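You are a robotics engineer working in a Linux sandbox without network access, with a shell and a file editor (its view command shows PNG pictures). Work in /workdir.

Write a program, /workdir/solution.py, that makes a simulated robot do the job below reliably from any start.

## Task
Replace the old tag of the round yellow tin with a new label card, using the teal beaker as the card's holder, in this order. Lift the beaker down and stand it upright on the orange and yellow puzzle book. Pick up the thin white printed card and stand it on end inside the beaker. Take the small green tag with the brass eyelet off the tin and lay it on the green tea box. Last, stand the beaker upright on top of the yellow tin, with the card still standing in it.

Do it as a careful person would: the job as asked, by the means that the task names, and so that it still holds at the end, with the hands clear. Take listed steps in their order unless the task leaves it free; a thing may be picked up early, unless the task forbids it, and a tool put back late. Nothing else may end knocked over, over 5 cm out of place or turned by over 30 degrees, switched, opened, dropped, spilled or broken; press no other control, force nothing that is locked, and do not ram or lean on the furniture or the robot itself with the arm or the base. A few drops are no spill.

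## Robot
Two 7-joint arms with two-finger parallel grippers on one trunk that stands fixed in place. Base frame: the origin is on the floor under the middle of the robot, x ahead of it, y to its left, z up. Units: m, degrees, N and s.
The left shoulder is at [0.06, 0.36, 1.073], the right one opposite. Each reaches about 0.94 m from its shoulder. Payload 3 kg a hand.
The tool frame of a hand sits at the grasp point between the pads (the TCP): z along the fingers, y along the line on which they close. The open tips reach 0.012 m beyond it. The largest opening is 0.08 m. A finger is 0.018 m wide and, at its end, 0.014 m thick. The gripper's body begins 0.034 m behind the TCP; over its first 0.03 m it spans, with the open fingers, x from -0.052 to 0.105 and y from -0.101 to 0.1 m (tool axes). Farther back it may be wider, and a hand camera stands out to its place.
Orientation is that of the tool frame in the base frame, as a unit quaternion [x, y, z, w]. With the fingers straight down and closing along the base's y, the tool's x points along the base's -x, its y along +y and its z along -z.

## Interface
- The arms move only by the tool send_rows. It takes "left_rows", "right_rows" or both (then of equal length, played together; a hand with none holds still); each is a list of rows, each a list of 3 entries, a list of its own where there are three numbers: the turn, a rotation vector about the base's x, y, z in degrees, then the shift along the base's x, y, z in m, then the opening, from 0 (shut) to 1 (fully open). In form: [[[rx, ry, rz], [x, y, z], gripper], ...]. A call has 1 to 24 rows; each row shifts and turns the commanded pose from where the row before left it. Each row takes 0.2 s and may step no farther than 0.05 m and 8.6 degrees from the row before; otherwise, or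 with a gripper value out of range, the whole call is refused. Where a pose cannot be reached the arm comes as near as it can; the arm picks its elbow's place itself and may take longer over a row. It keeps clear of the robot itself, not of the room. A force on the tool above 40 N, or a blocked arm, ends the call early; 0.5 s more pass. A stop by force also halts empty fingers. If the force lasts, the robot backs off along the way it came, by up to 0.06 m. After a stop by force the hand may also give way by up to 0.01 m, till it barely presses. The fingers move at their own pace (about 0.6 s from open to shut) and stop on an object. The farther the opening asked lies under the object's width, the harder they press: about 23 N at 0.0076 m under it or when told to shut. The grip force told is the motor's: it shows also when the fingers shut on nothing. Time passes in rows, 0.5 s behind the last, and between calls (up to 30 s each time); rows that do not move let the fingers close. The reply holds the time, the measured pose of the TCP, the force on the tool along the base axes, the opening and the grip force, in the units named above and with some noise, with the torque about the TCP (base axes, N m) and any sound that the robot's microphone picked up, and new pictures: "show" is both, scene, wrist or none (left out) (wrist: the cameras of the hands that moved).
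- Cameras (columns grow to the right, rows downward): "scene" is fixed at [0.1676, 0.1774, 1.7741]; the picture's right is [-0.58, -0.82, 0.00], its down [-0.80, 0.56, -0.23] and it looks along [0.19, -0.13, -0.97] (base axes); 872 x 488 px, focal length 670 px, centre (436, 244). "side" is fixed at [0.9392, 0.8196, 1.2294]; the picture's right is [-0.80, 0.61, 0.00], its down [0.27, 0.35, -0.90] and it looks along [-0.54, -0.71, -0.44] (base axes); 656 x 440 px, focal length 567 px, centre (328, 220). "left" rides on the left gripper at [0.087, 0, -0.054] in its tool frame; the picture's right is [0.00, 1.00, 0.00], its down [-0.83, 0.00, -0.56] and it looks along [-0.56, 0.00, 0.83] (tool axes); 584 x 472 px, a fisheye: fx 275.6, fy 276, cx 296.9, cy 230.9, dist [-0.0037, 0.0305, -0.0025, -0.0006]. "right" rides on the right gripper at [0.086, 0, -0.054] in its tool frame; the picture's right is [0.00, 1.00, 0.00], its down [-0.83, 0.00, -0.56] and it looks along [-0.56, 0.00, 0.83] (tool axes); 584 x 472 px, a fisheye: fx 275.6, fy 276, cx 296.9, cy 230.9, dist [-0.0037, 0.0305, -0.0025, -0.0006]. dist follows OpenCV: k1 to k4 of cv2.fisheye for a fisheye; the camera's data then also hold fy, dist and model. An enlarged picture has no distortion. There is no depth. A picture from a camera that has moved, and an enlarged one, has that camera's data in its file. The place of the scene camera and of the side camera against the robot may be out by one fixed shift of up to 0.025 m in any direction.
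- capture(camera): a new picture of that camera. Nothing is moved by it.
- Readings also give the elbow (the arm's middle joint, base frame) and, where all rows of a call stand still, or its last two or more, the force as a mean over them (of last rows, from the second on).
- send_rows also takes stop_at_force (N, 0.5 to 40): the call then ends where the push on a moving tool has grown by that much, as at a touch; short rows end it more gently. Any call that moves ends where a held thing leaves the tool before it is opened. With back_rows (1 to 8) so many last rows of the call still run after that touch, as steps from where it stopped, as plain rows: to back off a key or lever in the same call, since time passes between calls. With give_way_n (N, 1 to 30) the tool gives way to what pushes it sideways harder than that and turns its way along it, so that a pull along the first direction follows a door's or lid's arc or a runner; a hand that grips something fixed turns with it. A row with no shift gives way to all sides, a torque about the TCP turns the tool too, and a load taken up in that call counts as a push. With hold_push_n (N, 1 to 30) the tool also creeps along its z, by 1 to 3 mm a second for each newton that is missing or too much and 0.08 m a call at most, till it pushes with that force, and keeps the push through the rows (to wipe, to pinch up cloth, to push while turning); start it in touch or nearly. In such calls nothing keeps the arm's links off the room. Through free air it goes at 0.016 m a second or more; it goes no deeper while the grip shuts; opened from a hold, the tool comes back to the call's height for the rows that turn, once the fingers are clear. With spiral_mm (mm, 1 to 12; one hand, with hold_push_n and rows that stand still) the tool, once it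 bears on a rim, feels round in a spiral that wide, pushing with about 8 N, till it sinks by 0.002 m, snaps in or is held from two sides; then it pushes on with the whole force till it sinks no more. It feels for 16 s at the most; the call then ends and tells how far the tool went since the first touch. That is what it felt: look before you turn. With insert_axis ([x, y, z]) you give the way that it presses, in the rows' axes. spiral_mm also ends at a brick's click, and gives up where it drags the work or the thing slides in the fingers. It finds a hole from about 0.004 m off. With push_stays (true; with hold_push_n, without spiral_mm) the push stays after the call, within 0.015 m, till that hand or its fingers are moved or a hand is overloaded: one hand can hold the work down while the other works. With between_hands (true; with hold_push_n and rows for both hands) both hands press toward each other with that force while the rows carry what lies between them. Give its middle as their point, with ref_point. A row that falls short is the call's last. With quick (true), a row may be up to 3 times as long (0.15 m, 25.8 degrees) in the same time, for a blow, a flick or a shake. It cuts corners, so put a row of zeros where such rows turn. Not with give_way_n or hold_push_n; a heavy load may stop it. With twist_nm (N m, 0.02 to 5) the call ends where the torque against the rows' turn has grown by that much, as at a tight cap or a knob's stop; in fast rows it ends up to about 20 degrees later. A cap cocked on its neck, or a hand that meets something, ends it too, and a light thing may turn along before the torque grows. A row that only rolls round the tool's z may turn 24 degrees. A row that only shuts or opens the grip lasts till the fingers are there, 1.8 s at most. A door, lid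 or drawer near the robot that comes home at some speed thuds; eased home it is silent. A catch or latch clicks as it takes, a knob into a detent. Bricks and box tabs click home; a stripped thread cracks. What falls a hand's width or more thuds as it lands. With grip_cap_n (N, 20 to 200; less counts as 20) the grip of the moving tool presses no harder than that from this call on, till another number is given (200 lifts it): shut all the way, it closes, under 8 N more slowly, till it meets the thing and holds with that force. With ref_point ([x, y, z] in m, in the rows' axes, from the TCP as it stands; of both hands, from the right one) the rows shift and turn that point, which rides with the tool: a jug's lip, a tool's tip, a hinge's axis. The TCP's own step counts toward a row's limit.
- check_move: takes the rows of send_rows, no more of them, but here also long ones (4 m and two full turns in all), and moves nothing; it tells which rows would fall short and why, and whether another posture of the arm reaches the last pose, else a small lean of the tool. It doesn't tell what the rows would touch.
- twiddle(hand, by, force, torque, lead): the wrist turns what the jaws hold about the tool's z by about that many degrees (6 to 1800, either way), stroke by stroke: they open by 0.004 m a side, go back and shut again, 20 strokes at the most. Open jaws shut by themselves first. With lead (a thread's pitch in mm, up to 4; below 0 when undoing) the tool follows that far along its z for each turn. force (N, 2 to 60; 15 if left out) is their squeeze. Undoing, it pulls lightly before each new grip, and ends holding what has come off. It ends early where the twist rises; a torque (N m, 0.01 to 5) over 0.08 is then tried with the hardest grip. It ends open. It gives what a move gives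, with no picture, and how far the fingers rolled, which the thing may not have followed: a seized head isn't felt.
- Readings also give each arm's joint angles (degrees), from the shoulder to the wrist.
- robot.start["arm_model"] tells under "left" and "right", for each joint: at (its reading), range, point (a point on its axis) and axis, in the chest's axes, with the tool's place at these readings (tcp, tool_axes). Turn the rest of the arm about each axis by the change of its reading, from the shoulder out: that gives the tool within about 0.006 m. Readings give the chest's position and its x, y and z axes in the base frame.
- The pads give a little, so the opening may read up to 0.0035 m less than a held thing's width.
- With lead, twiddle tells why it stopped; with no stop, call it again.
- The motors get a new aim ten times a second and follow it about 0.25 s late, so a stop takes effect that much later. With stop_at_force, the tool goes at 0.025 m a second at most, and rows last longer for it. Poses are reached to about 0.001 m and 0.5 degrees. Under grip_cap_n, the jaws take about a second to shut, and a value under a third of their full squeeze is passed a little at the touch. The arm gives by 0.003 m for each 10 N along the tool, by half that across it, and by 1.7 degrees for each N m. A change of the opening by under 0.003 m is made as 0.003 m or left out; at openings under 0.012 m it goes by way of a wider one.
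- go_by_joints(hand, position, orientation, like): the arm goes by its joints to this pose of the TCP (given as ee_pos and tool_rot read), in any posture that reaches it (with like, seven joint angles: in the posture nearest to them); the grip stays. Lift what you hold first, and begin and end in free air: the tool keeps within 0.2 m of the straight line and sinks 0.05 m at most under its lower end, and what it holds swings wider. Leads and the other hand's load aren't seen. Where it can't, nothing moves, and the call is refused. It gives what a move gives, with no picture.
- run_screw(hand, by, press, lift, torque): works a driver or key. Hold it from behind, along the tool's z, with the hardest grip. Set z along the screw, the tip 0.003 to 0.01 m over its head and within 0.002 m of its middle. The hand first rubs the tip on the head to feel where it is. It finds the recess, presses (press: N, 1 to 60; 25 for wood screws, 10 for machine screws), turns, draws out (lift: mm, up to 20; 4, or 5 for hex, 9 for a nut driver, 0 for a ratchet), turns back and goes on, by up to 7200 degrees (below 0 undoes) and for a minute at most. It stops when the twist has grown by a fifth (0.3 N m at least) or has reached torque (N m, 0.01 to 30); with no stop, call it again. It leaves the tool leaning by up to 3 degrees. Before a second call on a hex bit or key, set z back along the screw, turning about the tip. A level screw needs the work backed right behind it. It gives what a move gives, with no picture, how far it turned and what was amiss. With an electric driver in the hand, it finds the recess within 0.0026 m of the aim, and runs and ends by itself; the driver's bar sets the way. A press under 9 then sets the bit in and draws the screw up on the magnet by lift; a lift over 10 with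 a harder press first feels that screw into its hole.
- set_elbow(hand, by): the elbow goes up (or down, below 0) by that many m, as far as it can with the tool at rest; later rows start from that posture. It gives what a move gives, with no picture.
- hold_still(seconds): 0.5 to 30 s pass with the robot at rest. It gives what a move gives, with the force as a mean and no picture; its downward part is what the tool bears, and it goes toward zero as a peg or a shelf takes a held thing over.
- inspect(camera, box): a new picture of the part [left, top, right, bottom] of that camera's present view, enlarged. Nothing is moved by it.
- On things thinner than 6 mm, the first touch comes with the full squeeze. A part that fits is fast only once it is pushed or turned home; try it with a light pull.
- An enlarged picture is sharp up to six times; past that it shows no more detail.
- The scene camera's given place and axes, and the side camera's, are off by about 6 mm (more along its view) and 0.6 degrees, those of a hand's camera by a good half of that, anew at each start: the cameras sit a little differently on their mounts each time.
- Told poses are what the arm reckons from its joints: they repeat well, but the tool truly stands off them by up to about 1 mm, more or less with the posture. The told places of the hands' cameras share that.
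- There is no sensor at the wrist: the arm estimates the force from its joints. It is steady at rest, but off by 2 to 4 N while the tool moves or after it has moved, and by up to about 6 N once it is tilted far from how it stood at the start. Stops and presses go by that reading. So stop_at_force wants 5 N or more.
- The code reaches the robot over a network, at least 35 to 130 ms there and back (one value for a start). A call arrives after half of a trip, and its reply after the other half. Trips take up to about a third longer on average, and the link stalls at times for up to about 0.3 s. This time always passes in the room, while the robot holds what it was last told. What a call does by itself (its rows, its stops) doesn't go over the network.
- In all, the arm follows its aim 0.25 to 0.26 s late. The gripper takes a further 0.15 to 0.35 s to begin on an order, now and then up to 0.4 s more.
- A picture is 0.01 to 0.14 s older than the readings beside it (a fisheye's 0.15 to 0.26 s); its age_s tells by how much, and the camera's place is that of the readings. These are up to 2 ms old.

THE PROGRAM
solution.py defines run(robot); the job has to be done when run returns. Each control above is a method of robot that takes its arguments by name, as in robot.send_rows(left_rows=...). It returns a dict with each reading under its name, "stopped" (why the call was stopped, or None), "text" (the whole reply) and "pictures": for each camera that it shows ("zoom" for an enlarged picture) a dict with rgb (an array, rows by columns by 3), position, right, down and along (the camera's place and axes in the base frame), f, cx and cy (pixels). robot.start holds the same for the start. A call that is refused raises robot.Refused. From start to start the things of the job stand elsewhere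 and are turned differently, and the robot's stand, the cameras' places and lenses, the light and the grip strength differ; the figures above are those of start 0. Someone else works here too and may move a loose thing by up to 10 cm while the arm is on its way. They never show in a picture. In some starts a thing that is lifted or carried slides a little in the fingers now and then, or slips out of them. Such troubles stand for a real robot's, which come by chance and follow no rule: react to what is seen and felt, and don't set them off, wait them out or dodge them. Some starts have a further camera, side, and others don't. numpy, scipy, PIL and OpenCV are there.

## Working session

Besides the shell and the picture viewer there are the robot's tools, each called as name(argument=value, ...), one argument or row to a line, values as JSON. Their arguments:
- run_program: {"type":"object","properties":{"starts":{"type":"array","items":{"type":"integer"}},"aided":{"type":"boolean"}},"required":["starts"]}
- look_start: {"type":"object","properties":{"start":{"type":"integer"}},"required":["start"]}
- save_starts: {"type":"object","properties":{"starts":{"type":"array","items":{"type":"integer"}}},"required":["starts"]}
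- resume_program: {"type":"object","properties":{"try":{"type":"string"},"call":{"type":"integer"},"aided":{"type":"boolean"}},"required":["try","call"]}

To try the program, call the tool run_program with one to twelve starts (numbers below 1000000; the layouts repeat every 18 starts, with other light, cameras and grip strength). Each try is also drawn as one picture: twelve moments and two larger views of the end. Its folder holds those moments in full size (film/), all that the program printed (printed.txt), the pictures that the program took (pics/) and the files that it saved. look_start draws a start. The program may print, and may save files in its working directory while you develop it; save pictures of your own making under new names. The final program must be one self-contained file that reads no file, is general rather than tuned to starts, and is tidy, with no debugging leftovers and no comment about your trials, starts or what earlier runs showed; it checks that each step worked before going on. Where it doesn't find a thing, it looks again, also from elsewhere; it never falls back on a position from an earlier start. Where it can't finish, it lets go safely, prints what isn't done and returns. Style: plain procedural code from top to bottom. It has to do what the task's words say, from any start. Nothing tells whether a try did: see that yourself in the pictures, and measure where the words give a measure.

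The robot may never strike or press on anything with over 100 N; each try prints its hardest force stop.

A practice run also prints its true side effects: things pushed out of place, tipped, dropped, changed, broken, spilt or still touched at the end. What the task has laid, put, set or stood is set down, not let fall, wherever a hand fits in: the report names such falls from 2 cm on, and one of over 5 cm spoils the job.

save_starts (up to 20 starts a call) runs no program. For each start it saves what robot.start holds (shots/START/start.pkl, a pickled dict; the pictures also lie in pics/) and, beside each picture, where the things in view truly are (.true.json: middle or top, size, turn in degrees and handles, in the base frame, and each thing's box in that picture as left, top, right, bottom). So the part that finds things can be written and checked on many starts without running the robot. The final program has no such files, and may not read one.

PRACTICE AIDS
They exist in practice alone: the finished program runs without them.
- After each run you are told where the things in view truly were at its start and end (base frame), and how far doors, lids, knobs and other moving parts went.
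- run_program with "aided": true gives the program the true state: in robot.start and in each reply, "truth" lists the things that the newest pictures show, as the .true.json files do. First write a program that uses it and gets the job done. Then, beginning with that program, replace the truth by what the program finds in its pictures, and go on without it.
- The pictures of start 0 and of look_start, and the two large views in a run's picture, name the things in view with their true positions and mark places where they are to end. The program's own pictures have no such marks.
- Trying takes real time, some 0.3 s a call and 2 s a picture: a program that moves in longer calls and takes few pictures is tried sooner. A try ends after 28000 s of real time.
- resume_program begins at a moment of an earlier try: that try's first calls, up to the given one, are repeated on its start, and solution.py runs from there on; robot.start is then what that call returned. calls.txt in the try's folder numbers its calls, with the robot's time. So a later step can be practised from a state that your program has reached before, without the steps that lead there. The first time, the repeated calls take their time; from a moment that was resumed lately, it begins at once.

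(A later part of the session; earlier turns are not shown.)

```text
move left [0.745 0.151 0.9  ] t 95.0
      ~ beaker [0.745, 0.15, 0.757] -105.0 0 rel [[1, 0, -36]] open 0.0683 0.0073
      ~ card [0.744, 0.15, 0.763] 168.0 90 rel [[0, 0, -30]] open 0.0683 0.0073
move left [0.745 0.151 0.792] t 96.9
      ~ beaker [0.745, 0.152, 0.73] -105.0 0 rel [[0, 0, -36]] open 0.0683 0.0073
      ~ card [0.745, 0.152, 0.735] 43.0 90 rel [[0, 0, -31]] open 0.0683 0.0073
STOP stopped in row 9 (left hand): the force on the tool changed by as much as was asked; the commanded pose now lies on the row's line, as far along as the tool got
move left [0.745 0.151 0.759] t 99.5
grip left 1.0 0.08 0.0 [-0.5, 3.0, -1.3] None
move left [0.745 0.152 0.886] t 102.0
move left [0.45 0.4  1.05] t 104.8

start 3: the program ran to its end; ended at 105 s after 47 calls; force stops 0; side effects: none; picture: runs/004_start3/film.png
truly, at the start (base frame, m): picnic beaker middle [0.48, 0.345, 0.755], turned -90.0 degrees; puzzle book middle [0.373, -0.324, 0.634], turned -82.0 degrees; code card middle [0.53, 0.125, 0.76], turned -90.0 degrees; tarp tab with an open eyelet middle [0.745, 0.151, 0.687], turned -90.0 degrees; tea box middle [0.48, 0.345, 0.667], turned -90.0 degrees; mint tin middle [0.745, 0.151, 0.655], turned -90.0 degrees; candles box middle [0.53, 0.125, 0.695], turned -90.0 degrees; snack packet middle [0.456, -0.155, 0.64], turned -65.0 degrees; fan rotor middle [0.821, -0.319, 0.996], turned to 0.0 degrees (shut 0.0, open 360.0); speaker key middle [0.762, -0.065, 0.716], slid to -0.0 (shut 0.0, open 0.003); card box middle [0.294, 0.043, 0.662], turned -115.0 degrees; cordless fan middle [0.822, -0.313, 0.867], turned -98.0 degrees
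truly, at the end (base frame, m): picnic beaker middle [0.744, 0.15, 0.73], turned -105.0 degrees; puzzle book middle [0.373, -0.324, 0.634], turned -82.0 degrees; code card middle [0.744, 0.15, 0.735], turned 170.0 degrees; tarp tab with an open eyelet middle [0.48, 0.343, 0.712], turned -91.0 degrees; tea box middle [0.48, 0.345, 0.667], turned -90.0 degrees; mint tin middle [0.745, 0.151, 0.655], turned -90.0 degrees
truly, parts that move: fan rotor turns from 0 (shut) to 360 (open) degrees: 0 at the start, 0 to 0 on the way, 0 at the end; speaker key slides from 0 (shut) to 3 (open) mm: -0 at the start, -0 to -0 on the way, -0 at the end; fan speed key slides from 0 (shut) to 3 (open) mm: -0 at the start, -0 to -0 on the way, -0 at the end
l [[0, 0, -44]] open 0.0799 0.0007
move right [ 0.373 -0.305  0.753] t 52.0
      ~ card [0.373, -0.305, 0.693] 124.0 90 rel [[1, 0, -60]] open 0.0799 0.0073
grip right 0.1 0.0073 0.1 [-2.0, -0.3, 1.2] None
move right [ 0.372 -0.305  0.873] t 54.8
move right [ 0.25 -0.65  1.15] t 57.9
move left [0.745 0.151 0.819] t 61.7
move left [0.745 0.151 0.729] t 63.5
move left [0.745 0.151 0.699] t 65.2
grip left 0.0 0.0129 41.3 [-2.9, 0.9, 1.3] None
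      ~ tag [0.745, 0.151, 0.806] -90.0 0 rel [[0, -1, -12]] open 0.0129 0.0073
move left [0.745 0.151 0.819] t 68.3
      ~ tag [0.481, 0.344, 0.807] -91.0 0 rel [[0, -1, -18]] open 0.0126 0.0073
move left [0.48  0.345 0.824] t 70.8
      ~ tag [0.48, 0.343, 0.712] -91.0 0 rel [[-1, -1, -46]] open 0.0 0.0073
STOP stopped in row 4 (left hand): the held thing left the tool; the commanded pose is now the measured one
move left [0.48  0.345 0.734] t 72.3
STOP stopped in row 9 (left hand): the force on the tool changed by as much as was asked; the commanded pose now lies on the row's line, as far along as the tool got
move left [0.48  0.345 0.716] t 74.7
grip left 0.45 0.036 0.0 [-0.7, 1.4, -0.1] None
move left [0.48  0.345 0.924] t 78.3
move left [ 0.373 -0.305  0.888] t 82.5
move left [ 0.373 -0.305  0.805] t 83.9
move left [ 0.373 -0.305  0.765] t 85.1
move left [ 0.373 -0.305  0.725] t 86.1
grip left 0.0 0.0694 41.0 [-1.9, 0.6, 3.4] None
      ~ beaker [0.372, -0.304, 0.863] -152.0 0 rel [[-1, 1, -37]] open 0.0694 0.0073
      ~ card [0.372, -0.304, 0.868] -178.0 90 rel [[-1, 1, -32]] open 0.0694 0.0073
move left [ 0.373 -0.305  0.9  ] t 90.3
      ~ beaker [0.744, 0.151, 0.862] -105.0 0 rel [[-1, -1, -38]] open 0.0694 0.0073
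      ~ card [0.744, 0.151, 0.868] 43.0 90 rel [[-1, -1, -32]] open 0.0694 0.0073
move left [0.745 0.151 0.9  ] t 94.9
      ~ beaker [0.744, 0.15, 0.754] -105.0 0 rel [[-1, -1, -38]] open 0.0694 0.0073
      ~ card [0.744, 0.15, 0.76] -160.0 90 rel [[-1, -1, -32]] open 0.0694 0.0073
move left [0.745 0.151 0.792] t 96.8
      ~ beaker [0.745, 0.15, 0.73] -105.0 0 rel [[0, -1, -37]] open 0.0694 0.0073
      ~ card [0.745, 0.15, 0.735] -168.0 90 rel [[0, -1, -32]] open 0.0694 0.0073
STOP stopped in row 9 (left hand): the force on the tool changed by as much as was asked; the commanded pose now lies on the row's line, as far along as the tool got
move left [0.745 0.151 0.759] t 99.2
grip left 1.0 0.0801 0.1 [-2.0, 0.7, 1.2] None
move left [0.745 0.151 0.887] t 101.7
move left [0.45 0.4  1.05] t 104.5

start 4: the program ran to its end; ended at 101 s after 47 calls; force stops 0; side effects: none; picture: runs/004_start4/film.png
truly, at the start (base frame, m): picnic beaker middle [0.48, 0.345, 0.755], turned -90.0 degrees; puzzle book middle [0.373, -0.324, 0.634], turned -82.0 degrees; code card middle [0.53, 0.125, 0.76], turned -90.0 degrees; tarp tab with an open eyelet middle [0.745, 0.151, 0.687], turned -90.0 degrees; tea box middle [0.48, 0.345, 0.667], turned -90.0 degrees; mint tin middle [0.745, 0.151, 0.655], turned -90.0 degrees; candles box middle [0.53, 0.125, 0.695], turned -90.0 degrees; fan rotor middle [0.821, -0.319, 0.996], turned to 0.0 degrees (shut 0.0, open 360.0)
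truly, at the end (base frame, m): picnic beaker middle [0.745, 0.152, 0.73], turned -105.0 degrees; puzzle book middle [0.373, -0.324, 0.634], turned -82.0 degrees; code card middle [0.746, 0.151, 0.735], turned -24.0 degrees; tarp tab with an open eyelet middle [0.479, 0.345, 0.712], turned -90.0 degrees; tea box middle [0.48, 0.345, 0.667], turned -90.0 degrees; mint tin middle [0.745, 0.151, 0.655], turned -90.0 degrees
truly, parts that move: fan rotor turns from 0 (shut) to 360 (open) degrees: 0 at the start, 0 to 0 on the way, 0 at the end; fan speed key slides from 0 (shut) to 3 (open) mm: -0 at the start, -0 to -0 on the way, -0 at the end; speaker key slides from 0 (shut) to 3 (open) mm: -0 at the start, -0 to -0 on the way, -0 at the end
 [ 0.373 -0.305  0.753] t 49.9
      ~ card [0.371, -0.305, 0.693] -71.0 89 rel [[-1, -1, -60]] open 0.0797 0.0072
grip right 0.1 0.0072 0.0 [1.3, -0.3, 1.2] None
move right [ 0.372 -0.304  0.873] t 52.8
move right [ 0.25 -0.65  1.15] t 55.8
move left [0.745 0.151 0.819] t 59.5
move left [0.745 0.151 0.729] t 61.0
move left [0.745 0.151 0.699] t 62.1
grip left 0.0 0.0127 43.0 [-0.6, 1.8, 1.0] None
      ~ tag [0.744, 0.151, 0.808] -91.0 0 rel [[-1, 0, -11]] open 0.0127 0.0072
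move left [0.745 0.151 0.819] t 65.4
      ~ tag [0.48, 0.345, 0.813] -91.0 1 rel [[-1, 0, -11]] open 0.0127 0.0072
move left [0.48  0.345 0.824] t 67.8
      ~ tag [0.48, 0.346, 0.722] -91.0 0 rel [[0, 0, -12]] open 0.0127 0.0072
move left [0.48  0.345 0.734] t 69.4
      ~ tag [0.48, 0.345, 0.712] -90.0 0 rel [[-1, 0, -11]] open 0.0127 0.0072
STOP stopped in row 5 (left hand): the force on the tool changed by as much as was asked; the commanded pose now lies on the row's line, as far along as the tool got
move left [0.48  0.345 0.716] t 70.9
grip left 0.45 0.0358 0.0 [0.6, -0.2, 2.6] None
move left [0.48  0.345 0.924] t 74.0
move left [ 0.371 -0.305  0.888] t 78.2
move left [ 0.371 -0.305  0.805] t 79.3
move left [ 0.371 -0.305  0.765] t 81.0
move left [ 0.371 -0.305  0.725] t 82.0
grip left 0.0 0.0691 43.1 [-1.9, 1.2, 1.6] None
      ~ beaker [0.37, -0.304, 0.862] -153.0 1 rel [[0, 1, -37]] open 0.0691 0.0072
      ~ card [0.371, -0.305, 0.868] -108.0 89 rel [[1, 0, -31]] open 0.0691 0.0072
move left [ 0.371 -0.305  0.9  ] t 86.9
      ~ beaker [0.744, 0.151, 0.863] -106.0 1 rel [[-1, 1, -37]] open 0.0691 0.0072
      ~ card [0.745, 0.15, 0.868] -60.0 90 rel [[0, 0, -32]] open 0.0691 0.0072
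move left [0.745 0.151 0.9  ] t 91.5
      ~ beaker [0.744, 0.152, 0.755] -105.0 1 rel [[-1, 1, -37]] open 0.0691 0.0072
      ~ card [0.745, 0.152, 0.76] -55.0 89 rel [[0, 1, -32]] open 0.0691 0.0072
move left [0.745 0.151 0.792] t 93.4
      ~ beaker [0.745, 0.152, 0.73] -105.0 1 rel [[0, 0, -37]] open 0.0691 0.0072
      ~ card [0.745, 0.152, 0.736] -53.0 89 rel [[0, 0, -31]] open 0.0691 0.0072
STOP stopped in row 9 (left hand): the force on the tool changed by as much as was asked; the commanded pose now lies on the row's line, as far along as the tool got
move left [0.745 0.151 0.759] t 95.7
      ~ card [0.746, 0.151, 0.735] -24.0 89 rel [[1, -1, -32]] open 0.0799 0.0072
grip left 1.0 0.0799 0.1 [-0.1, -0.6, 2.9] None
move left [0.745 0.152 0.887] t 98.0
move left [0.45 0.4  1.05] t 100.7

start 5: the program ran to its end; ended at 101 s after 47 calls; force stops 0; side effects: none; picture: runs/004_start5/film.png
truly, at the start (base frame, m): picnic beaker middle [0.53, 0.395, 0.755], turned -90.0 degrees; puzzle book middle [0.423, -0.274, 0.634], turned -82.0 degrees; code card middle [0.58, 0.175, 0.76], turned -90.0 degrees; tarp tab with an open eyelet middle [0.795, 0.201, 0.687], turned -90.0 degrees; tea box middle [0.53, 0.395, 0.667], turned -90.0 degrees; mint tin middle [0.795, 0.201, 0.655], turned -90.0 degrees; card box middle [0.344, 0.093, 0.662], turned -115.0 degrees; snack packet middle [0.506, -0.105, 0.64], turned -65.0 degrees
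truly, at the end (base frame, m): picnic beaker middle [0.795, 0.201, 0.73], turned -107.0 degrees; puzzle book middle [0.423, -0.274, 0.634], turned -82.0 degrees; code card middle [0.796, 0.202, 0.735], turned 15.0 degrees; tarp tab with an open eyelet middle [0.531, 0.396, 0.712], turned -90.0 degrees; tea box middle [0.53, 0.395, 0.667], turned -90.0 degrees; mint tin middle [0.795, 0.201, 0.655], turned -90.0 degrees; candles box middle [0.58, 0.175, 0.695], turned -90.0 degrees
truly, parts that move: fan speed key slides from 0 (shut) to 3 (open) mm: -0 at the start, -0 to -0 on the way, -0 at the end; fan rotor turns from 0 (shut) to 360 (open) degrees: 0 at the start, 0 to 0 on the way, 0 at the end; speaker key slides from 0 (shut) to 3 (open) mm: -0 at the start, -0 to -0 on the way, -0 at the end
0.844] t 46.4
      ~ card [0.423, -0.255, 0.706] 35.0 90 rel [[-1, 0, -46]] open 0.0795 0.0006
move right [ 0.424 -0.254  0.753] t 50.6
      ~ card [0.424, -0.254, 0.693] -32.0 89 rel [[0, 0, -59]] open 0.0795 0.0075
grip right 0.1 0.0075 0.1 [-2.1, 1.7, 1.8] None
move right [ 0.424 -0.254  0.872] t 53.9
move right [ 0.25 -0.65  1.15] t 57.8
move left [0.795 0.201 0.819] t 60.7
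move left [0.795 0.201 0.729] t 62.3
move left [0.795 0.201 0.699] t 63.2
grip left 0.0 0.013 24.4 [-1.0, 2.6, -0.5] None
      ~ tag [0.795, 0.202, 0.808] -90.0 0 rel [[0, 0, -11]] open 0.013 0.0075
move left [0.795 0.201 0.819] t 66.3
      ~ tag [0.53, 0.396, 0.812] -90.0 0 rel [[0, 1, -12]] open 0.013 0.0075
move left [0.53  0.395 0.824] t 68.7
      ~ tag [0.53, 0.395, 0.722] -90.0 0 rel [[0, 0, -12]] open 0.013 0.0075
move left [0.53  0.395 0.734] t 70.4
      ~ tag [0.531, 0.395, 0.712] -90.0 0 rel [[0, 0, -10]] open 0.013 0.0075
STOP stopped in row 5 (left hand): the force on the tool changed by as much as was asked; the commanded pose now lies on the row's line, as far along as the tool got
move left [0.53  0.395 0.716] t 72.1
grip left 0.45 0.036 0.1 [-1.6, 1.6, 0.2] None
move left [0.53  0.395 0.924] t 74.8
move left [ 0.423 -0.254  0.888] t 78.8
move left [ 0.423 -0.254  0.805] t 79.9
move left [ 0.423 -0.254  0.765] t 80.9
move left [ 0.423 -0.254  0.725] t 81.9
grip left 0.0 0.069 24.9 [-1.7, 1.2, 0.7] None
      ~ beaker [0.423, -0.254, 0.865] -154.0 1 rel [[0, 0, -36]] open 0.069 0.0075
      ~ card [0.424, -0.255, 0.87] -46.0 89 rel [[1, -1, -31]] open 0.069 0.0075
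move left [ 0.423 -0.254  0.9  ] t 86.1
      ~ beaker [0.795, 0.201, 0.861] -107.0 0 rel [[0, 0, -37]] open 0.069 0.0075
      ~ card [0.796, 0.201, 0.866] 12.0 89 rel [[1, 0, -32]] open 0.069 0.0075
move left [0.795 0.201 0.9  ] t 91.4
      ~ beaker [0.796, 0.202, 0.756] -107.0 0 rel [[0, 1, -37]] open 0.069 0.0075
      ~ card [0.797, 0.202, 0.761] 13.0 89 rel [[1, 1, -32]] open 0.069 0.0075
move left [0.795 0.201 0.792] t 93.9
      ~ beaker [0.796, 0.201, 0.73] -107.0 0 rel [[1, 1, -37]] open 0.069 0.0075
      ~ card [0.797, 0.201, 0.735] 6.0 89 rel [[2, 1, -32]] open 0.069 0.0075
STOP stopped in row 9 (left hand): the force on the tool changed by as much as was asked; the commanded pose now lies on the row's line, as far along as the tool got
move left [0.795 0.201 0.759] t 96.3
grip left 1.0 0.08 0.2 [-2.1, 0.2, -1.1] None
move left [0.795 0.201 0.887] t 98.4
move left [0.45 0.4  1.05] t 101.2

start 6: the program ran to its end; ended at 105 s after 47 calls; force stops 0; side effects: none; picture: runs/004_start6/film.png
truly, at the start (base frame, m): picnic beaker middle [0.48, 0.395, 0.755], turned -90.0 degrees; puzzle book middle [0.373, -0.274, 0.634], turned -82.0 degrees; code card middle [0.53, 0.175, 0.76], turned -90.0 degrees; tarp tab with an open eyelet middle [0.745, 0.201, 0.687], turned -90.0 degrees; tea box middle [0.48, 0.395, 0.667], turned -90.0 degrees; mint tin middle [0.745, 0.201, 0.655], turned -90.0 degrees; fan rotor middle [0.821, -0.269, 0.996], turned to 0.0 degrees (shut 0.0, open 360.0); speaker key middle [0.762, -0.015, 0.716], slid to -0.0 (shut 0.0, open 0.003); cordless fan middle [0.822, -0.263, 0.867], turned -98.0 degrees; candles box middle [0.53, 0.175, 0.695], turned -90.0 degrees; portable speaker middle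 [0.762, -0.015, 0.672], turned -98.0 degrees
truly, at the end (base frame, m): picnic beaker middle [0.745, 0.201, 0.73], turned -108.0 degrees; puzzle book middle [0.373, -0.274, 0.634], turned -82.0 degrees; code card middle [0.745, 0.201, 0.735], turned 85.0 degrees; tarp tab with an open eyelet middle [0.481, 0.394, 0.712], turned -90.0 degrees; tea box middle [0.48, 0.395, 0.667], turned -90.0 degrees; mint tin middle [0.745, 0.201, 0.655], turned -90.0 degrees; candles box middle [0.53, 0.175, 0.695], turned -90.0 degrees
truly, parts that move: fan rotor turns from 0 (shut) to 360 (open) degrees: 0 at the start, 0 to 0 on the way, 0 at the end; speaker key slides from 0 (shut) to 3 (open) mm: -0 at the start, -0 to -0 on the way, -0 at the end; fan speed key slides from 0 (shut) to 3 (open) mm: -0 at the start, -0 to -0 on the way, -0 at the end
9.2
      ~ card [0.374, -0.254, 0.709] -27.0 90 rel [[1, 1, -44]] open 0.0796 0.0004
move right [ 0.373 -0.254  0.753] t 54.3
      ~ card [0.374, -0.254, 0.693] 36.0 90 rel [[1, 1, -60]] open 0.0796 0.009
grip right 0.1 0.009 0.1 [0.1, -0.7, -0.2] None
move right [ 0.373 -0.254  0.873] t 57.4
move right [ 0.25 -0.65  1.15] t 60.7
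move left [0.745 0.201 0.819] t 63.5
move left [0.745 0.201 0.729] t 65.2
move left [0.745 0.201 0.699] t 66.2
grip left 0.0 0.0128 44.4 [-1.9, 0.4, -0.3] None
      ~ tag [0.745, 0.2, 0.807] -90.0 0 rel [[1, -1, -12]] open 0.0128 0.009
move left [0.745 0.201 0.819] t 69.8
      ~ tag [0.48, 0.395, 0.812] -90.0 0 rel [[1, -1, -12]] open 0.0128 0.009
move left [0.48  0.395 0.824] t 72.4
      ~ tag [0.482, 0.395, 0.722] -90.0 0 rel [[1, 0, -12]] open 0.0128 0.009
move left [0.48  0.395 0.734] t 74.0
      ~ tag [0.482, 0.395, 0.712] -90.0 0 rel [[1, 0, -11]] open 0.0128 0.009
STOP stopped in row 5 (left hand): the force on the tool changed by as much as was asked; the commanded pose now lies on the row's line, as far along as the tool got
move left [0.48  0.395 0.716] t 75.7
grip left 0.45 0.0357 0.0 [-0.7, -1.4, -1.0] None
move left [0.48  0.395 0.924] t 79.1
move left [ 0.374 -0.254  0.888] t 83.2
move left [ 0.374 -0.254  0.805] t 84.4
move left [ 0.374 -0.254  0.765] t 85.4
move left [ 0.374 -0.254  0.725] t 86.5
grip left 0.0 0.0689 44.2 [1.2, 0.8, 0.6] None
      ~ beaker [0.374, -0.254, 0.864] -158.0 0 rel [[-1, -1, -36]] open 0.0689 0.009
      ~ card [0.374, -0.254, 0.869] -33.0 90 rel [[-1, -1, -31]] open 0.0689 0.009
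move left [ 0.374 -0.254  0.9  ] t 90.6
      ~ beaker [0.745, 0.198, 0.863] -109.0 0 rel [[0, -2, -37]] open 0.0689 0.009
      ~ card [0.745, 0.199, 0.869] 56.0 90 rel [[0, -1, -31]] open 0.0689 0.009
move left [0.745 0.201 0.9  ] t 95.2
      ~ beaker [0.745, 0.2, 0.756] -108.0 0 rel [[0, 0, -36]] open 0.0689 0.009
      ~ card [0.745, 0.2, 0.761] 135.0 90 rel [[0, 0, -31]] open 0.0689 0.009
move left [0.745 0.201 0.792] t 97.1
      ~ beaker [0.745, 0.2, 0.73] -108.0 1 rel [[0, -1, -37]] open 0.0689 0.009
      ~ card [0.745, 0.201, 0.736] -14.0 90 rel [[0, 0, -31]] open 0.0689 0.009
STOP stopped in row 9 (left hand): the force on the tool changed by as much as was asked; the commanded pose now lies on the row's line, as far along as the tool got
move left [0.745 0.201 0.759] t 99.5
grip left 1.0 0.0798 0.0 [-0.9, 1.6, -0.4] None
move left [0.745 0.201 0.887] t 101.9
move left [0.45 0.4  1.05] t 104.5

start 7: the program ran to its end; ended at 108 s after 47 calls; force stops 0; side effects: none; picture: runs/004_start7/film.png
truly, at the start (base frame, m): picnic beaker middle [0.48, 0.295, 0.755], turned -90.0 degrees; puzzle book middle [0.373, -0.374, 0.634], turned -82.0 degrees; code card middle [0.53, 0.075, 0.76], turned -90.0 degrees; tarp tab with an open eyelet middle [0.745, 0.101, 0.687], turned -90.0 degrees; tea box middle [0.48, 0.295, 0.667], turned -90.0 degrees; mint tin middle [0.745, 0.101, 0.655], turned -90.0 degrees; fan rotor middle [0.821, -0.369, 0.996], turned to 0.0 degrees (shut 0.0, open 360.0); cordless fan middle [0.822, -0.364, 0.867], turned -98.0 degrees; speaker key middle [0.762, -0.116, 0.716], slid to -0.0 (shut 0.0, open 0.003); portable speaker middle [0.762, -0.116, 0.672], turned -98.0 degrees
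truly, at the end (base frame, m): picnic beaker middle [0.745, 0.101, 0.73], turned -101.0 degrees; puzzle book middle [0.373, -0.374, 0.634], turned -82.0 degrees; code card middle [0.747, 0.102, 0.735], turned 38.0 degrees; tarp tab with an open eyelet middle [0.481, 0.295, 0.712], turned -91.0 degrees; tea box middle [0.48, 0.295, 0.667], turned -90.0 degrees; mint tin middle [0.745, 0.1, 0.655], turned -90.0 degrees
truly, parts that move: fan rotor turns from 0 (shut) to 360 (open) degrees: 0 at the start, 0 to 0 on the way, 0 at the end; speaker key slides from 0 (shut) to 3 (open) mm: -0 at the start, -0 to -0 on the way, -0 at the end; fan speed key slides from 0 (shut) to 3 (open) mm: -0 at the start, -0 to -0 on the way, -0 at the end
-59]] open 0.0797 0.0074
grip right 0.1 0.0074 0.0 [0.5, -0.9, 1.9] None
move right [ 0.372 -0.354  0.872] t 56.8
move right [ 0.25 -0.65  1.15] t 60.5
move left [0.745 0.101 0.819] t 64.3
move left [0.745 0.101 0.729] t 66.7
move left [0.745 0.101 0.699] t 67.8
grip left 0.0 0.0131 23.0 [1.9, -1.0, 0.7] None
      ~ tag [0.745, 0.101, 0.807] -90.0 1 rel [[1, 0, -12]] open 0.0131 0.0074
move left [0.745 0.101 0.819] t 71.3
      ~ tag [0.481, 0.295, 0.807] -91.0 0 rel [[0, 0, -18]] open 0.0128 0.0074
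move left [0.48  0.295 0.824] t 74.5
      ~ tag [0.48, 0.295, 0.712] -91.0 0 rel [[0, 0, -22]] open 0.0 0.0074
STOP stopped in row 5 (left hand): the held thing left the tool; the commanded pose is now the measured one
move left [0.48  0.295 0.734] t 76.4
STOP stopped in row 3 (left hand): the force on the tool changed by as much as was asked; the commanded pose now lies on the row's line, as far along as the tool got
move left [0.48  0.295 0.716] t 77.6
grip left 0.45 0.036 0.0 [1.4, 0.6, 0.1] None
move left [0.48  0.295 0.924] t 80.6
move left [ 0.369 -0.354  0.888] t 85.4
move left [ 0.369 -0.354  0.805] t 86.7
move left [ 0.369 -0.354  0.765] t 87.7
move left [ 0.369 -0.354  0.725] t 89.5
      ~ beaker [0.367, -0.354, 0.688] -147.0 0 rel [[-1, 0, -36]] open 0.068 0.0074
      ~ card [0.369, -0.355, 0.693] -15.0 89 rel [[1, -1, -31]] open 0.068 0.0074
grip left 0.0 0.068 23.1 [1.5, 0.0, 0.4] None
      ~ beaker [0.369, -0.354, 0.864] -146.0 1 rel [[0, 0, -36]] open 0.068 0.0074
      ~ card [0.371, -0.354, 0.869] -24.0 89 rel [[2, 0, -31]] open 0.068 0.0074
move left [ 0.369 -0.354  0.9  ] t 93.8
      ~ beaker [0.745, 0.1, 0.864] -101.0 1 rel [[0, 0, -36]] open 0.068 0.0074
      ~ card [0.746, 0.101, 0.868] 25.0 89 rel [[1, 1, -32]] open 0.068 0.0074
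move left [0.745 0.101 0.9  ] t 98.4
      ~ beaker [0.745, 0.101, 0.756] -101.0 1 rel [[0, 0, -36]] open 0.068 0.0074
      ~ card [0.747, 0.102, 0.76] 24.0 89 rel [[2, 1, -32]] open 0.068 0.0074
move left [0.745 0.101 0.792] t 100.3
      ~ beaker [0.745, 0.1, 0.73] -101.0 1 rel [[0, 0, -37]] open 0.068 0.0074
      ~ card [0.747, 0.101, 0.735] 24.0 89 rel [[2, 1, -32]] open 0.068 0.0074
STOP stopped in row 9 (left hand): the force on the tool changed by as much as was asked; the commanded pose now lies on the row's line, as far along as the tool got
move left [0.745 0.101 0.759] t 102.7
grip left 1.0 0.0799 0.1 [1.9, 0.2, 0.3] None
move left [0.745 0.1   0.886] t 105.2
move left [0.45 0.4  1.05] t 108.4

start 8: the program ran to its end; ended at 103 s after 47 calls; force stops 0; side effects: none; picture: runs/004_start8/film.png
truly, at the start (base frame, m): picnic beaker middle [0.53, 0.295, 0.755], turned -90.0 degrees; puzzle book middle [0.423, -0.374, 0.634], turned -82.0 degrees; code card middle [0.58, 0.075, 0.76], turned -90.0 degrees; tarp tab with an open eyelet middle [0.795, 0.101, 0.687], turned -90.0 degrees; tea box middle [0.53, 0.295, 0.667], turned -90.0 degrees; mint tin middle [0.795, 0.101, 0.655], turned -90.0 degrees; fan rotor middle [0.871, -0.369, 0.996], turned to 0.0 degrees (shut 0.0, open 360.0); cordless fan middle [0.872, -0.363, 0.867], turned -98.0 degrees; speaker key middle [0.812, -0.115, 0.716], slid to -0.0 (shut 0.0, open 0.003); snack packet middle [0.506, -0.205, 0.64], turned -65.0 degrees; candles box middle [0.58, 0.075, 0.695], turned -90.0 degrees; leather handbag middle [0.662, -0.392, 0.717], turned -140.0 degrees; portable speaker middle [0.812, -0.115, 0.672], turned -98.0 degrees
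truly, at the end (base frame, m): picnic beaker middle [0.795, 0.101, 0.73], turned -101.0 degrees; puzzle book middle [0.423, -0.374, 0.634], turned -82.0 degrees; code card middle [0.795, 0.101, 0.746], turned -163.0 degrees; tarp tab with an open eyelet middle [0.53, 0.295, 0.712], turned -90.0 degrees; tea box middle [0.53, 0.295, 0.667], turned -90.0 degrees; mint tin middle [0.795, 0.101, 0.655], turned -90.0 degrees
truly, parts that move: fan rotor turns from 0 (shut) to 360 (open) degrees: 0 at the start, 0 to 0 on the way, 0 at the end; speaker key slides from 0 (shut) to 3 (open) mm: -0 at the start, -0 to -0 on the way, -0 at the end; fan speed key slides from 0 (shut) to 3 (open) mm: -0 at the start, -0 to -0 on the way, -0 at the end
     ~ card [0.423, -0.355, 0.709] 169.0 90 rel [[1, 0, -44]] open 0.08 0.0006
move right [ 0.422 -0.355  0.753] t 52.7
      ~ card [0.423, -0.355, 0.704] 126.0 90 rel [[1, 0, -49]] open 0.08 0.0074
grip right 0.1 0.0074 0.1 [-0.3, -1.2, 2.0] None
move right [ 0.422 -0.355  0.873] t 55.7
move right [ 0.25 -0.65  1.15] t 58.5
move left [0.795 0.101 0.819] t 61.8
move left [0.795 0.101 0.729] t 63.5
move left [0.795 0.101 0.699] t 64.5
grip left 0.0 0.0128 36.0 [1.0, 0.7, 0.7] None
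      ~ tag [0.794, 0.101, 0.807] -90.0 0 rel [[0, 0, -12]] open 0.0128 0.0074
move left [0.795 0.101 0.819] t 67.6
      ~ tag [0.529, 0.295, 0.812] -90.0 0 rel [[0, 0, -12]] open 0.0128 0.0074
move left [0.53  0.295 0.824] t 70.0
      ~ tag [0.531, 0.295, 0.722] -90.0 0 rel [[0, -1, -12]] open 0.0128 0.0074
move left [0.53  0.295 0.734] t 71.6
      ~ tag [0.53, 0.295, 0.712] -90.0 0 rel [[0, 0, -11]] open 0.0128 0.0074
STOP stopped in row 5 (left hand): the force on the tool changed by as much as was asked; the commanded pose now lies on the row's line, as far along as the tool got
move left [0.53  0.295 0.716] t 73.4
grip left 0.45 0.0358 0.0 [-0.5, 1.1, 0.7] None
move left [0.53  0.295 0.924] t 76.8
move left [ 0.423 -0.355  0.888] t 80.8
move left [ 0.423 -0.355  0.805] t 82.0
move left [ 0.423 -0.355  0.765] t 83.0
move left [ 0.423 -0.355  0.725] t 84.0
grip left 0.0 0.0678 35.8 [0.0, -0.2, 0.3] None
      ~ beaker [0.423, -0.354, 0.863] -145.0 0 rel [[0, 1, -37]] open 0.0678 0.0074
      ~ card [0.423, -0.355, 0.879] -95.0 89 rel [[0, 0, -21]] open 0.0678 0.0074
move left [ 0.423 -0.355  0.9  ] t 88.1
      ~ beaker [0.795, 0.101, 0.863] -102.0 0 rel [[0, 1, -37]] open 0.0678 0.0074
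      ~ card [0.795, 0.1, 0.879] -68.0 89 rel [[0, 0, -21]] open 0.0678 0.0074
move left [0.795 0.101 0.9  ] t 92.7
      ~ beaker [0.795, 0.102, 0.754] -102.0 0 rel [[0, 0, -37]] open 0.0678 0.0074
      ~ card [0.795, 0.101, 0.77] -69.0 89 rel [[0, -1, -21]] open 0.0678 0.0074
move left [0.795 0.101 0.792] t 94.7
      ~ beaker [0.795, 0.101, 0.73] -101.0 0 rel [[-1, 0, -37]] open 0.0678 0.0074
      ~ card [0.796, 0.101, 0.746] -40.0 89 rel [[0, 0, -21]] open 0.0678 0.0074
STOP stopped in row 9 (left hand): the force on the tool changed by as much as was asked; the commanded pose now lies on the row's line, as far along as the tool got
move left [0.795 0.101 0.759] t 97.1
grip left 1.0 0.0797 0.0 [0.3, 0.5, 1.2] None
move left [0.796 0.101 0.887] t 99.3
move left [0.45 0.4  1.05] t 102.5

start 9: the program ran to its end; ended at 100 s after 47 calls; force stops 0; side effects: none; picture: runs/004_start9/film.png
truly, at the start (base frame, m): picnic beaker middle [0.53, 0.395, 0.755], turned -90.0 degrees; puzzle book middle [0.423, -0.274, 0.634], turned -82.0 degrees; code card middle [0.58, 0.175, 0.76], turned -90.0 degrees; tarp tab with an open eyelet middle [0.795, 0.201, 0.687], turned -90.0 degrees; tea box middle [0.53, 0.395, 0.667], turned -90.0 degrees; mint tin middle [0.795, 0.201, 0.655], turned -90.0 degrees; fan rotor middle [0.871, -0.269, 0.996], turned to 0.0 degrees (shut 0.0, open 360.0); cordless fan middle [0.872, -0.263, 0.867], turned -98.0 degrees; speaker key middle [0.812, -0.015, 0.716], slid to -0.0 (shut 0.0, open 0.003); portable speaker middle [0.812, -0.015, 0.672], turned -98.0 degrees; candles box middle [0.58, 0.175, 0.695], turned -90.0 degrees; snack packet middle [0.506, -0.105, 0.64], turned -65.0 degrees
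truly, at the end (base frame, m): picnic beaker middle [0.795, 0.202, 0.73], turned -107.0 degrees; puzzle book middle [0.423, -0.274, 0.634], turned -82.0 degrees; code card middle [0.796, 0.202, 0.735], turned 16.0 degrees; tarp tab with an open eyelet middle [0.53, 0.395, 0.712], turned -89.0 degrees; tea box middle [0.53, 0.395, 0.667], turned -90.0 degrees; mint tin middle [0.795, 0.201, 0.655], turned -90.0 degrees; candles box middle [0.58, 0.175, 0.695], turned -90.0 degrees
truly, parts that move: fan rotor turns from 0 (shut) to 360 (open) degrees: 0 at the start, 0 to 0 on the way, 0 at the end; speaker key slides from 0 (shut) to 3 (open) mm: -0 at the start, -0 to -0 on the way, -0 at the end; fan speed key slides from 0 (shut) to 3 (open) mm: -0 at the start, -0 to -0 on the way, -0 at the end
.844] t 47.3
      ~ card [0.424, -0.254, 0.708] -29.0 90 rel [[1, 0, -45]] open 0.0795 0.0005
move right [ 0.423 -0.254  0.753] t 51.5
      ~ card [0.424, -0.254, 0.693] -34.0 90 rel [[1, 0, -60]] open 0.0795 0.009
grip right 0.1 0.009 0.2 [0.6, -1.4, 1.0] None
move right [ 0.423 -0.254  0.873] t 54.7
move right [ 0.25 -0.65  1.15] t 57.9
move left [0.795 0.201 0.819] t 61.0
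move left [0.795 0.201 0.729] t 62.6
move left [0.795 0.201 0.699] t 63.5
grip left 0.0 0.0128 44.1 [-0.6, -1.0, -2.0] None
      ~ tag [0.795, 0.201, 0.806] -90.0 0 rel [[0, 0, -12]] open 0.0128 0.009
move left [0.795 0.201 0.819] t 66.5
      ~ tag [0.53, 0.394, 0.812] -90.0 0 rel [[0, 0, -12]] open 0.0128 0.009
move left [0.53  0.395 0.824] t 68.8
      ~ tag [0.531, 0.395, 0.723] -90.0 0 rel [[0, -1, -12]] open 0.0128 0.009
move left [0.53  0.395 0.734] t 70.4
      ~ tag [0.53, 0.395, 0.712] -89.0 0 rel [[0, 0, -11]] open 0.0128 0.009
STOP stopped in row 5 (left hand): the force on the tool changed by as much as was asked; the commanded pose now lies on the row's line, as far along as the tool got
move left [0.53  0.395 0.716] t 72.0
grip left 0.45 0.0358 0.1 [-0.7, -0.9, -0.3] None
move left [0.53  0.395 0.924] t 75.0
move left [ 0.423 -0.254  0.888] t 79.0
move left [ 0.423 -0.254  0.805] t 80.2
move left [ 0.423 -0.254  0.765] t 81.1
move left [ 0.423 -0.254  0.725] t 82.3
grip left 0.0 0.069 44.4 [-0.4, -0.9, 0.9] None
      ~ beaker [0.423, -0.254, 0.863] -154.0 0 rel [[0, 0, -37]] open 0.069 0.009
      ~ card [0.423, -0.254, 0.869] -43.0 89 rel [[0, 0, -31]] open 0.069 0.009
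move left [ 0.423 -0.254  0.9  ] t 86.5
      ~ beaker [0.794, 0.201, 0.863] -107.0 0 rel [[0, 0, -36]] open 0.069 0.009
      ~ card [0.794, 0.202, 0.868] 36.0 90 rel [[0, 1, -31]] open 0.069 0.009
move left [0.795 0.201 0.9  ] t 91.1
      ~ beaker [0.796, 0.201, 0.756] -107.0 0 rel [[0, 0, -37]] open 0.069 0.009
      ~ card [0.796, 0.201, 0.761] 30.0 90 rel [[0, 0, -32]] open 0.069 0.009
move left [0.795 0.201 0.792] t 93.0
      ~ beaker [0.795, 0.202, 0.73] -107.0 0 rel [[0, 1, -37]] open 0.069 0.009
      ~ card [0.796, 0.202, 0.735] -1.0 89 rel [[1, 1, -32]] open 0.069 0.009
STOP stopped in row 9 (left hand): the force on the tool changed by as much as was asked; the commanded pose now lies on the row's line, as far along as the tool got
move left [0.795 0.201 0.759] t 95.3
grip left 1.0 0.0798 0.0 [-0.3, -1.7, -0.6] None
move left [0.795 0.202 0.887] t 97.7
move left [0.45 0.4  1.05] t 100.5

start 10: the program ran to its end; ended at 102 s after 47 calls; force stops 0; side effects: none; picture: runs/004_start10/film.png
truly, at the start (base frame, m): picnic beaker middle [0.48, 0.345, 0.755], turned -90.0 degrees; puzzle book middle [0.373, -0.324, 0.634], turned -82.0 degrees; code card middle [0.53, 0.125, 0.76], turned -90.0 degrees; tarp tab with an open eyelet middle [0.745, 0.151, 0.687], turned -90.0 degrees; tea box middle [0.48, 0.345, 0.667], turned -90.0 degrees; mint tin middle [0.745, 0.151, 0.655], turned -90.0 degrees; candles box middle [0.53, 0.125, 0.695], turned -90.0 degrees; card box middle [0.294, 0.043, 0.662], turned -115.0 degrees; snack packet middle [0.456, -0.155, 0.64], turned -65.0 degrees
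truly, at the end (base frame, m): picnic beaker middle [0.745, 0.152, 0.73], turned -105.0 degrees; puzzle book middle [0.373, -0.324, 0.634], turned -82.0 degrees; code card middle [0.745, 0.152, 0.735], turned -3.0 degrees; tarp tab with an open eyelet middle [0.48, 0.345, 0.712], turned -90.0 degrees; tea box middle [0.48, 0.345, 0.667], turned -90.0 degrees; mint tin middle [0.745, 0.151, 0.655], turned -90.0 degrees
truly, parts that move: fan speed key slides from 0 (shut) to 3 (open) mm: -0 at the start, -0 to -0 on the way, -0 at the end; fan rotor turns from 0 (shut) to 360 (open) degrees: 0 at the start, 0 to 0 on the way, 0 at the end; speaker key slides from 0 (shut) to 3 (open) mm: -0 at the start, -0 to -0 on the way, -0 at the end
ve right [ 0.374 -0.305  0.753] t 51.2
      ~ card [0.374, -0.305, 0.693] -47.0 89 rel [[0, 0, -61]] open 0.0798 0.0073
grip right 0.1 0.0073 0.2 [-1.2, 1.3, 0.6] None
move right [ 0.374 -0.305  0.874] t 55.0
move right [ 0.25 -0.65  1.15] t 58.0
move left [0.745 0.151 0.819] t 61.0
move left [0.745 0.151 0.729] t 62.6
move left [0.745 0.151 0.699] t 63.6
grip left 0.0 0.0129 41.1 [-0.4, -0.7, 0.1] None
      ~ tag [0.745, 0.151, 0.807] -90.0 1 rel [[1, 0, -12]] open 0.0129 0.0073
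move left [0.745 0.151 0.819] t 66.7
      ~ tag [0.481, 0.345, 0.813] -89.0 0 rel [[0, 0, -12]] open 0.0129 0.0073
move left [0.48  0.345 0.824] t 69.1
      ~ tag [0.48, 0.345, 0.722] -90.0 0 rel [[1, 0, -12]] open 0.0129 0.0073
move left [0.48  0.345 0.734] t 70.7
      ~ tag [0.481, 0.345, 0.712] -90.0 0 rel [[1, 0, -11]] open 0.0129 0.0073
STOP stopped in row 5 (left hand): the force on the tool changed by as much as was asked; the commanded pose now lies on the row's line, as far along as the tool got
move left [0.48  0.345 0.716] t 72.4
grip left 0.45 0.0359 0.0 [0.2, -1.7, -0.5] None
move left [0.48  0.345 0.924] t 75.5
move left [ 0.374 -0.305  0.888] t 79.6
move left [ 0.374 -0.305  0.805] t 80.8
move left [ 0.374 -0.305  0.765] t 81.8
move left [ 0.374 -0.305  0.725] t 83.3
grip left 0.0 0.0692 41.1 [-0.9, 0.2, 1.2] None
      ~ beaker [0.375, -0.305, 0.863] -153.0 0 rel [[1, 0, -37]] open 0.0692 0.0073
      ~ card [0.375, -0.305, 0.868] -53.0 89 rel [[1, 0, -32]] open 0.0692 0.0073
move left [ 0.374 -0.305  0.9  ] t 87.4
      ~ beaker [0.743, 0.151, 0.863] -105.0 1 rel [[-1, 0, -37]] open 0.0692 0.0073
      ~ card [0.744, 0.151, 0.869] 10.0 89 rel [[0, 0, -31]] open 0.0692 0.0073
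move left [0.745 0.151 0.9  ] t 92.0
      ~ beaker [0.745, 0.151, 0.756] -105.0 0 rel [[0, 0, -36]] open 0.0692 0.0073
      ~ card [0.745, 0.151, 0.761] -21.0 89 rel [[0, 0, -31]] open 0.0692 0.0073
move left [0.745 0.151 0.792] t 93.9
      ~ beaker [0.746, 0.151, 0.73] -105.0 0 rel [[0, 0, -37]] open 0.0692 0.0073
      ~ card [0.746, 0.151, 0.736] -18.0 89 rel [[0, 0, -31]] open 0.0692 0.0073
STOP stopped in row 9 (left hand): the force on the tool changed by as much as was asked; the commanded pose now lies on the row's line, as far along as the tool got
move left [0.745 0.151 0.759] t 96.4
      ~ card [0.745, 0.152, 0.735] -3.0 89 rel [[0, 1, -32]] open 0.08 0.0073
grip left 1.0 0.08 0.0 [0.3, 0.2, -0.6] None
move left [0.745 0.152 0.887] t 98.9
move left [0.45 0.4  1.05] t 101.7

start 11: the program ran to its end; ended at 104 s after 47 calls; force stops 0; side effects: tarp tab was dropped, not set down; picture: runs/004_start11/film.png
truly, at the start (base frame, m): picnic beaker middle [0.48, 0.345, 0.755], turned -90.0 degrees; puzzle book middle [0.373, -0.324, 0.634], turned -82.0 degrees; code card middle [0.53, 0.125, 0.76], turned -90.0 degrees; tarp tab with an open eyelet middle [0.745, 0.151, 0.687], turned -90.0 degrees; tea box middle [0.48, 0.345, 0.667], turned -90.0 degrees; mint tin middle [0.745, 0.151, 0.655], turned -90.0 degrees; candles box middle [0.53, 0.125, 0.695], turned -90.0 degrees
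truly, at the end (base frame, m): picnic beaker middle [0.745, 0.152, 0.73], turned -105.0 degrees; puzzle book middle [0.373, -0.324, 0.634], turned -82.0 degrees; code card middle [0.745, 0.151, 0.735], turned -27.0 degrees; tarp tab with an open eyelet middle [0.58, 0.271, 0.637], turned -91.0 degrees; tea box middle [0.48, 0.345, 0.667], turned -90.0 degrees; mint tin middle [0.745, 0.151, 0.655], turned -90.0 degrees
truly, parts that move: fan speed key slides from 0 (shut) to 3 (open) mm: -0 at the start, -0 to -0 on the way, -0 at the end; fan rotor turns from 0 (shut) to 360 (open) degrees: 0 at the start, 0 to 0 on the way, 0 at the end; speaker key slides from 0 (shut) to 3 (open) mm: -0 at the start, -0 to -0 on the way, -0 at the end
-0.305  0.844] t 46.5
      ~ card [0.373, -0.304, 0.709] -44.0 90 rel [[-1, 0, -44]] open 0.0797 0.0005
move right [ 0.373 -0.305  0.753] t 51.6
      ~ card [0.373, -0.305, 0.693] -74.0 89 rel [[-1, 0, -60]] open 0.0797 0.0073
grip right 0.1 0.0073 0.2 [-1.7, 2.7, -0.2] None
move right [ 0.374 -0.305  0.873] t 55.1
move right [ 0.25 -0.65  1.15] t 58.2
move left [0.745 0.151 0.819] t 61.2
move left [0.745 0.151 0.729] t 62.8
move left [0.745 0.151 0.699] t 63.8
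grip left 0.0 0.013 35.7 [0.3, -0.5, 0.6] None
      ~ tag [0.745, 0.151, 0.808] -90.0 1 rel [[0, 0, -12]] open 0.013 0.0073
move left [0.745 0.151 0.819] t 67.2
      ~ tag [0.58, 0.271, 0.637] -91.0 0 rel [[26, -20, -186]] open 0.0 0.0073
SOUND ['heard: thud']
STOP stopped in row 7 (left hand): the held thing left the tool; the commanded pose is now the measured one
move left [0.48  0.345 0.824] t 69.2
move left [0.48  0.345 0.734] t 71.2
STOP stopped in row 5 (left hand): the force on the tool changed by as much as was asked; the commanded pose now lies on the row's line, as far along as the tool got
move left [0.48  0.345 0.716] t 73.0
grip left 0.45 0.0359 0.0 [0.0, -1.0, -0.1] None
move left [0.48  0.345 0.924] t 76.5
move left [ 0.373 -0.305  0.888] t 81.2
move left [ 0.373 -0.305  0.805] t 83.2
move left [ 0.373 -0.305  0.765] t 84.0
move left [ 0.373 -0.305  0.725] t 85.3
grip left 0.0 0.0691 36.1 [0.0, -2.1, 1.5] None
      ~ beaker [0.374, -0.305, 0.865] -152.0 0 rel [[0, 0, -36]] open 0.0691 0.0073
      ~ card [0.374, -0.305, 0.87] -64.0 89 rel [[0, 0, -31]] open 0.0691 0.0073
move left [ 0.373 -0.305  0.9  ] t 89.4
      ~ beaker [0.745, 0.151, 0.865] -104.0 0 rel [[0, 0, -35]] open 0.0691 0.0073
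      ~ card [0.745, 0.151, 0.87] -9.0 89 rel [[0, 0, -30]] open 0.0691 0.0073
move left [0.745 0.151 0.9  ] t 94.0
      ~ beaker [0.745, 0.151, 0.757] -104.0 0 rel [[0, 0, -36]] open 0.0691 0.0073
      ~ card [0.746, 0.151, 0.763] -38.0 89 rel [[1, 0, -30]] open 0.0691 0.0073
move left [0.745 0.151 0.792] t 96.0
      ~ beaker [0.746, 0.151, 0.73] -105.0 0 rel [[0, 1, -36]] open 0.0691 0.0073
      ~ card [0.746, 0.15, 0.735] -26.0 89 rel [[0, 0, -31]] open 0.0691 0.0073
STOP stopped in row 9 (left hand): the force on the tool changed by as much as was asked; the commanded pose now lies on the row's line, as far along as the tool got
move left [0.745 0.151 0.759] t 98.4
grip left 1.0 0.0799 0.0 [1.0, -2.7, 1.7] None
move left [0.745 0.151 0.886] t 100.8
move left [0.45 0.4  1.05] t 103.6
```

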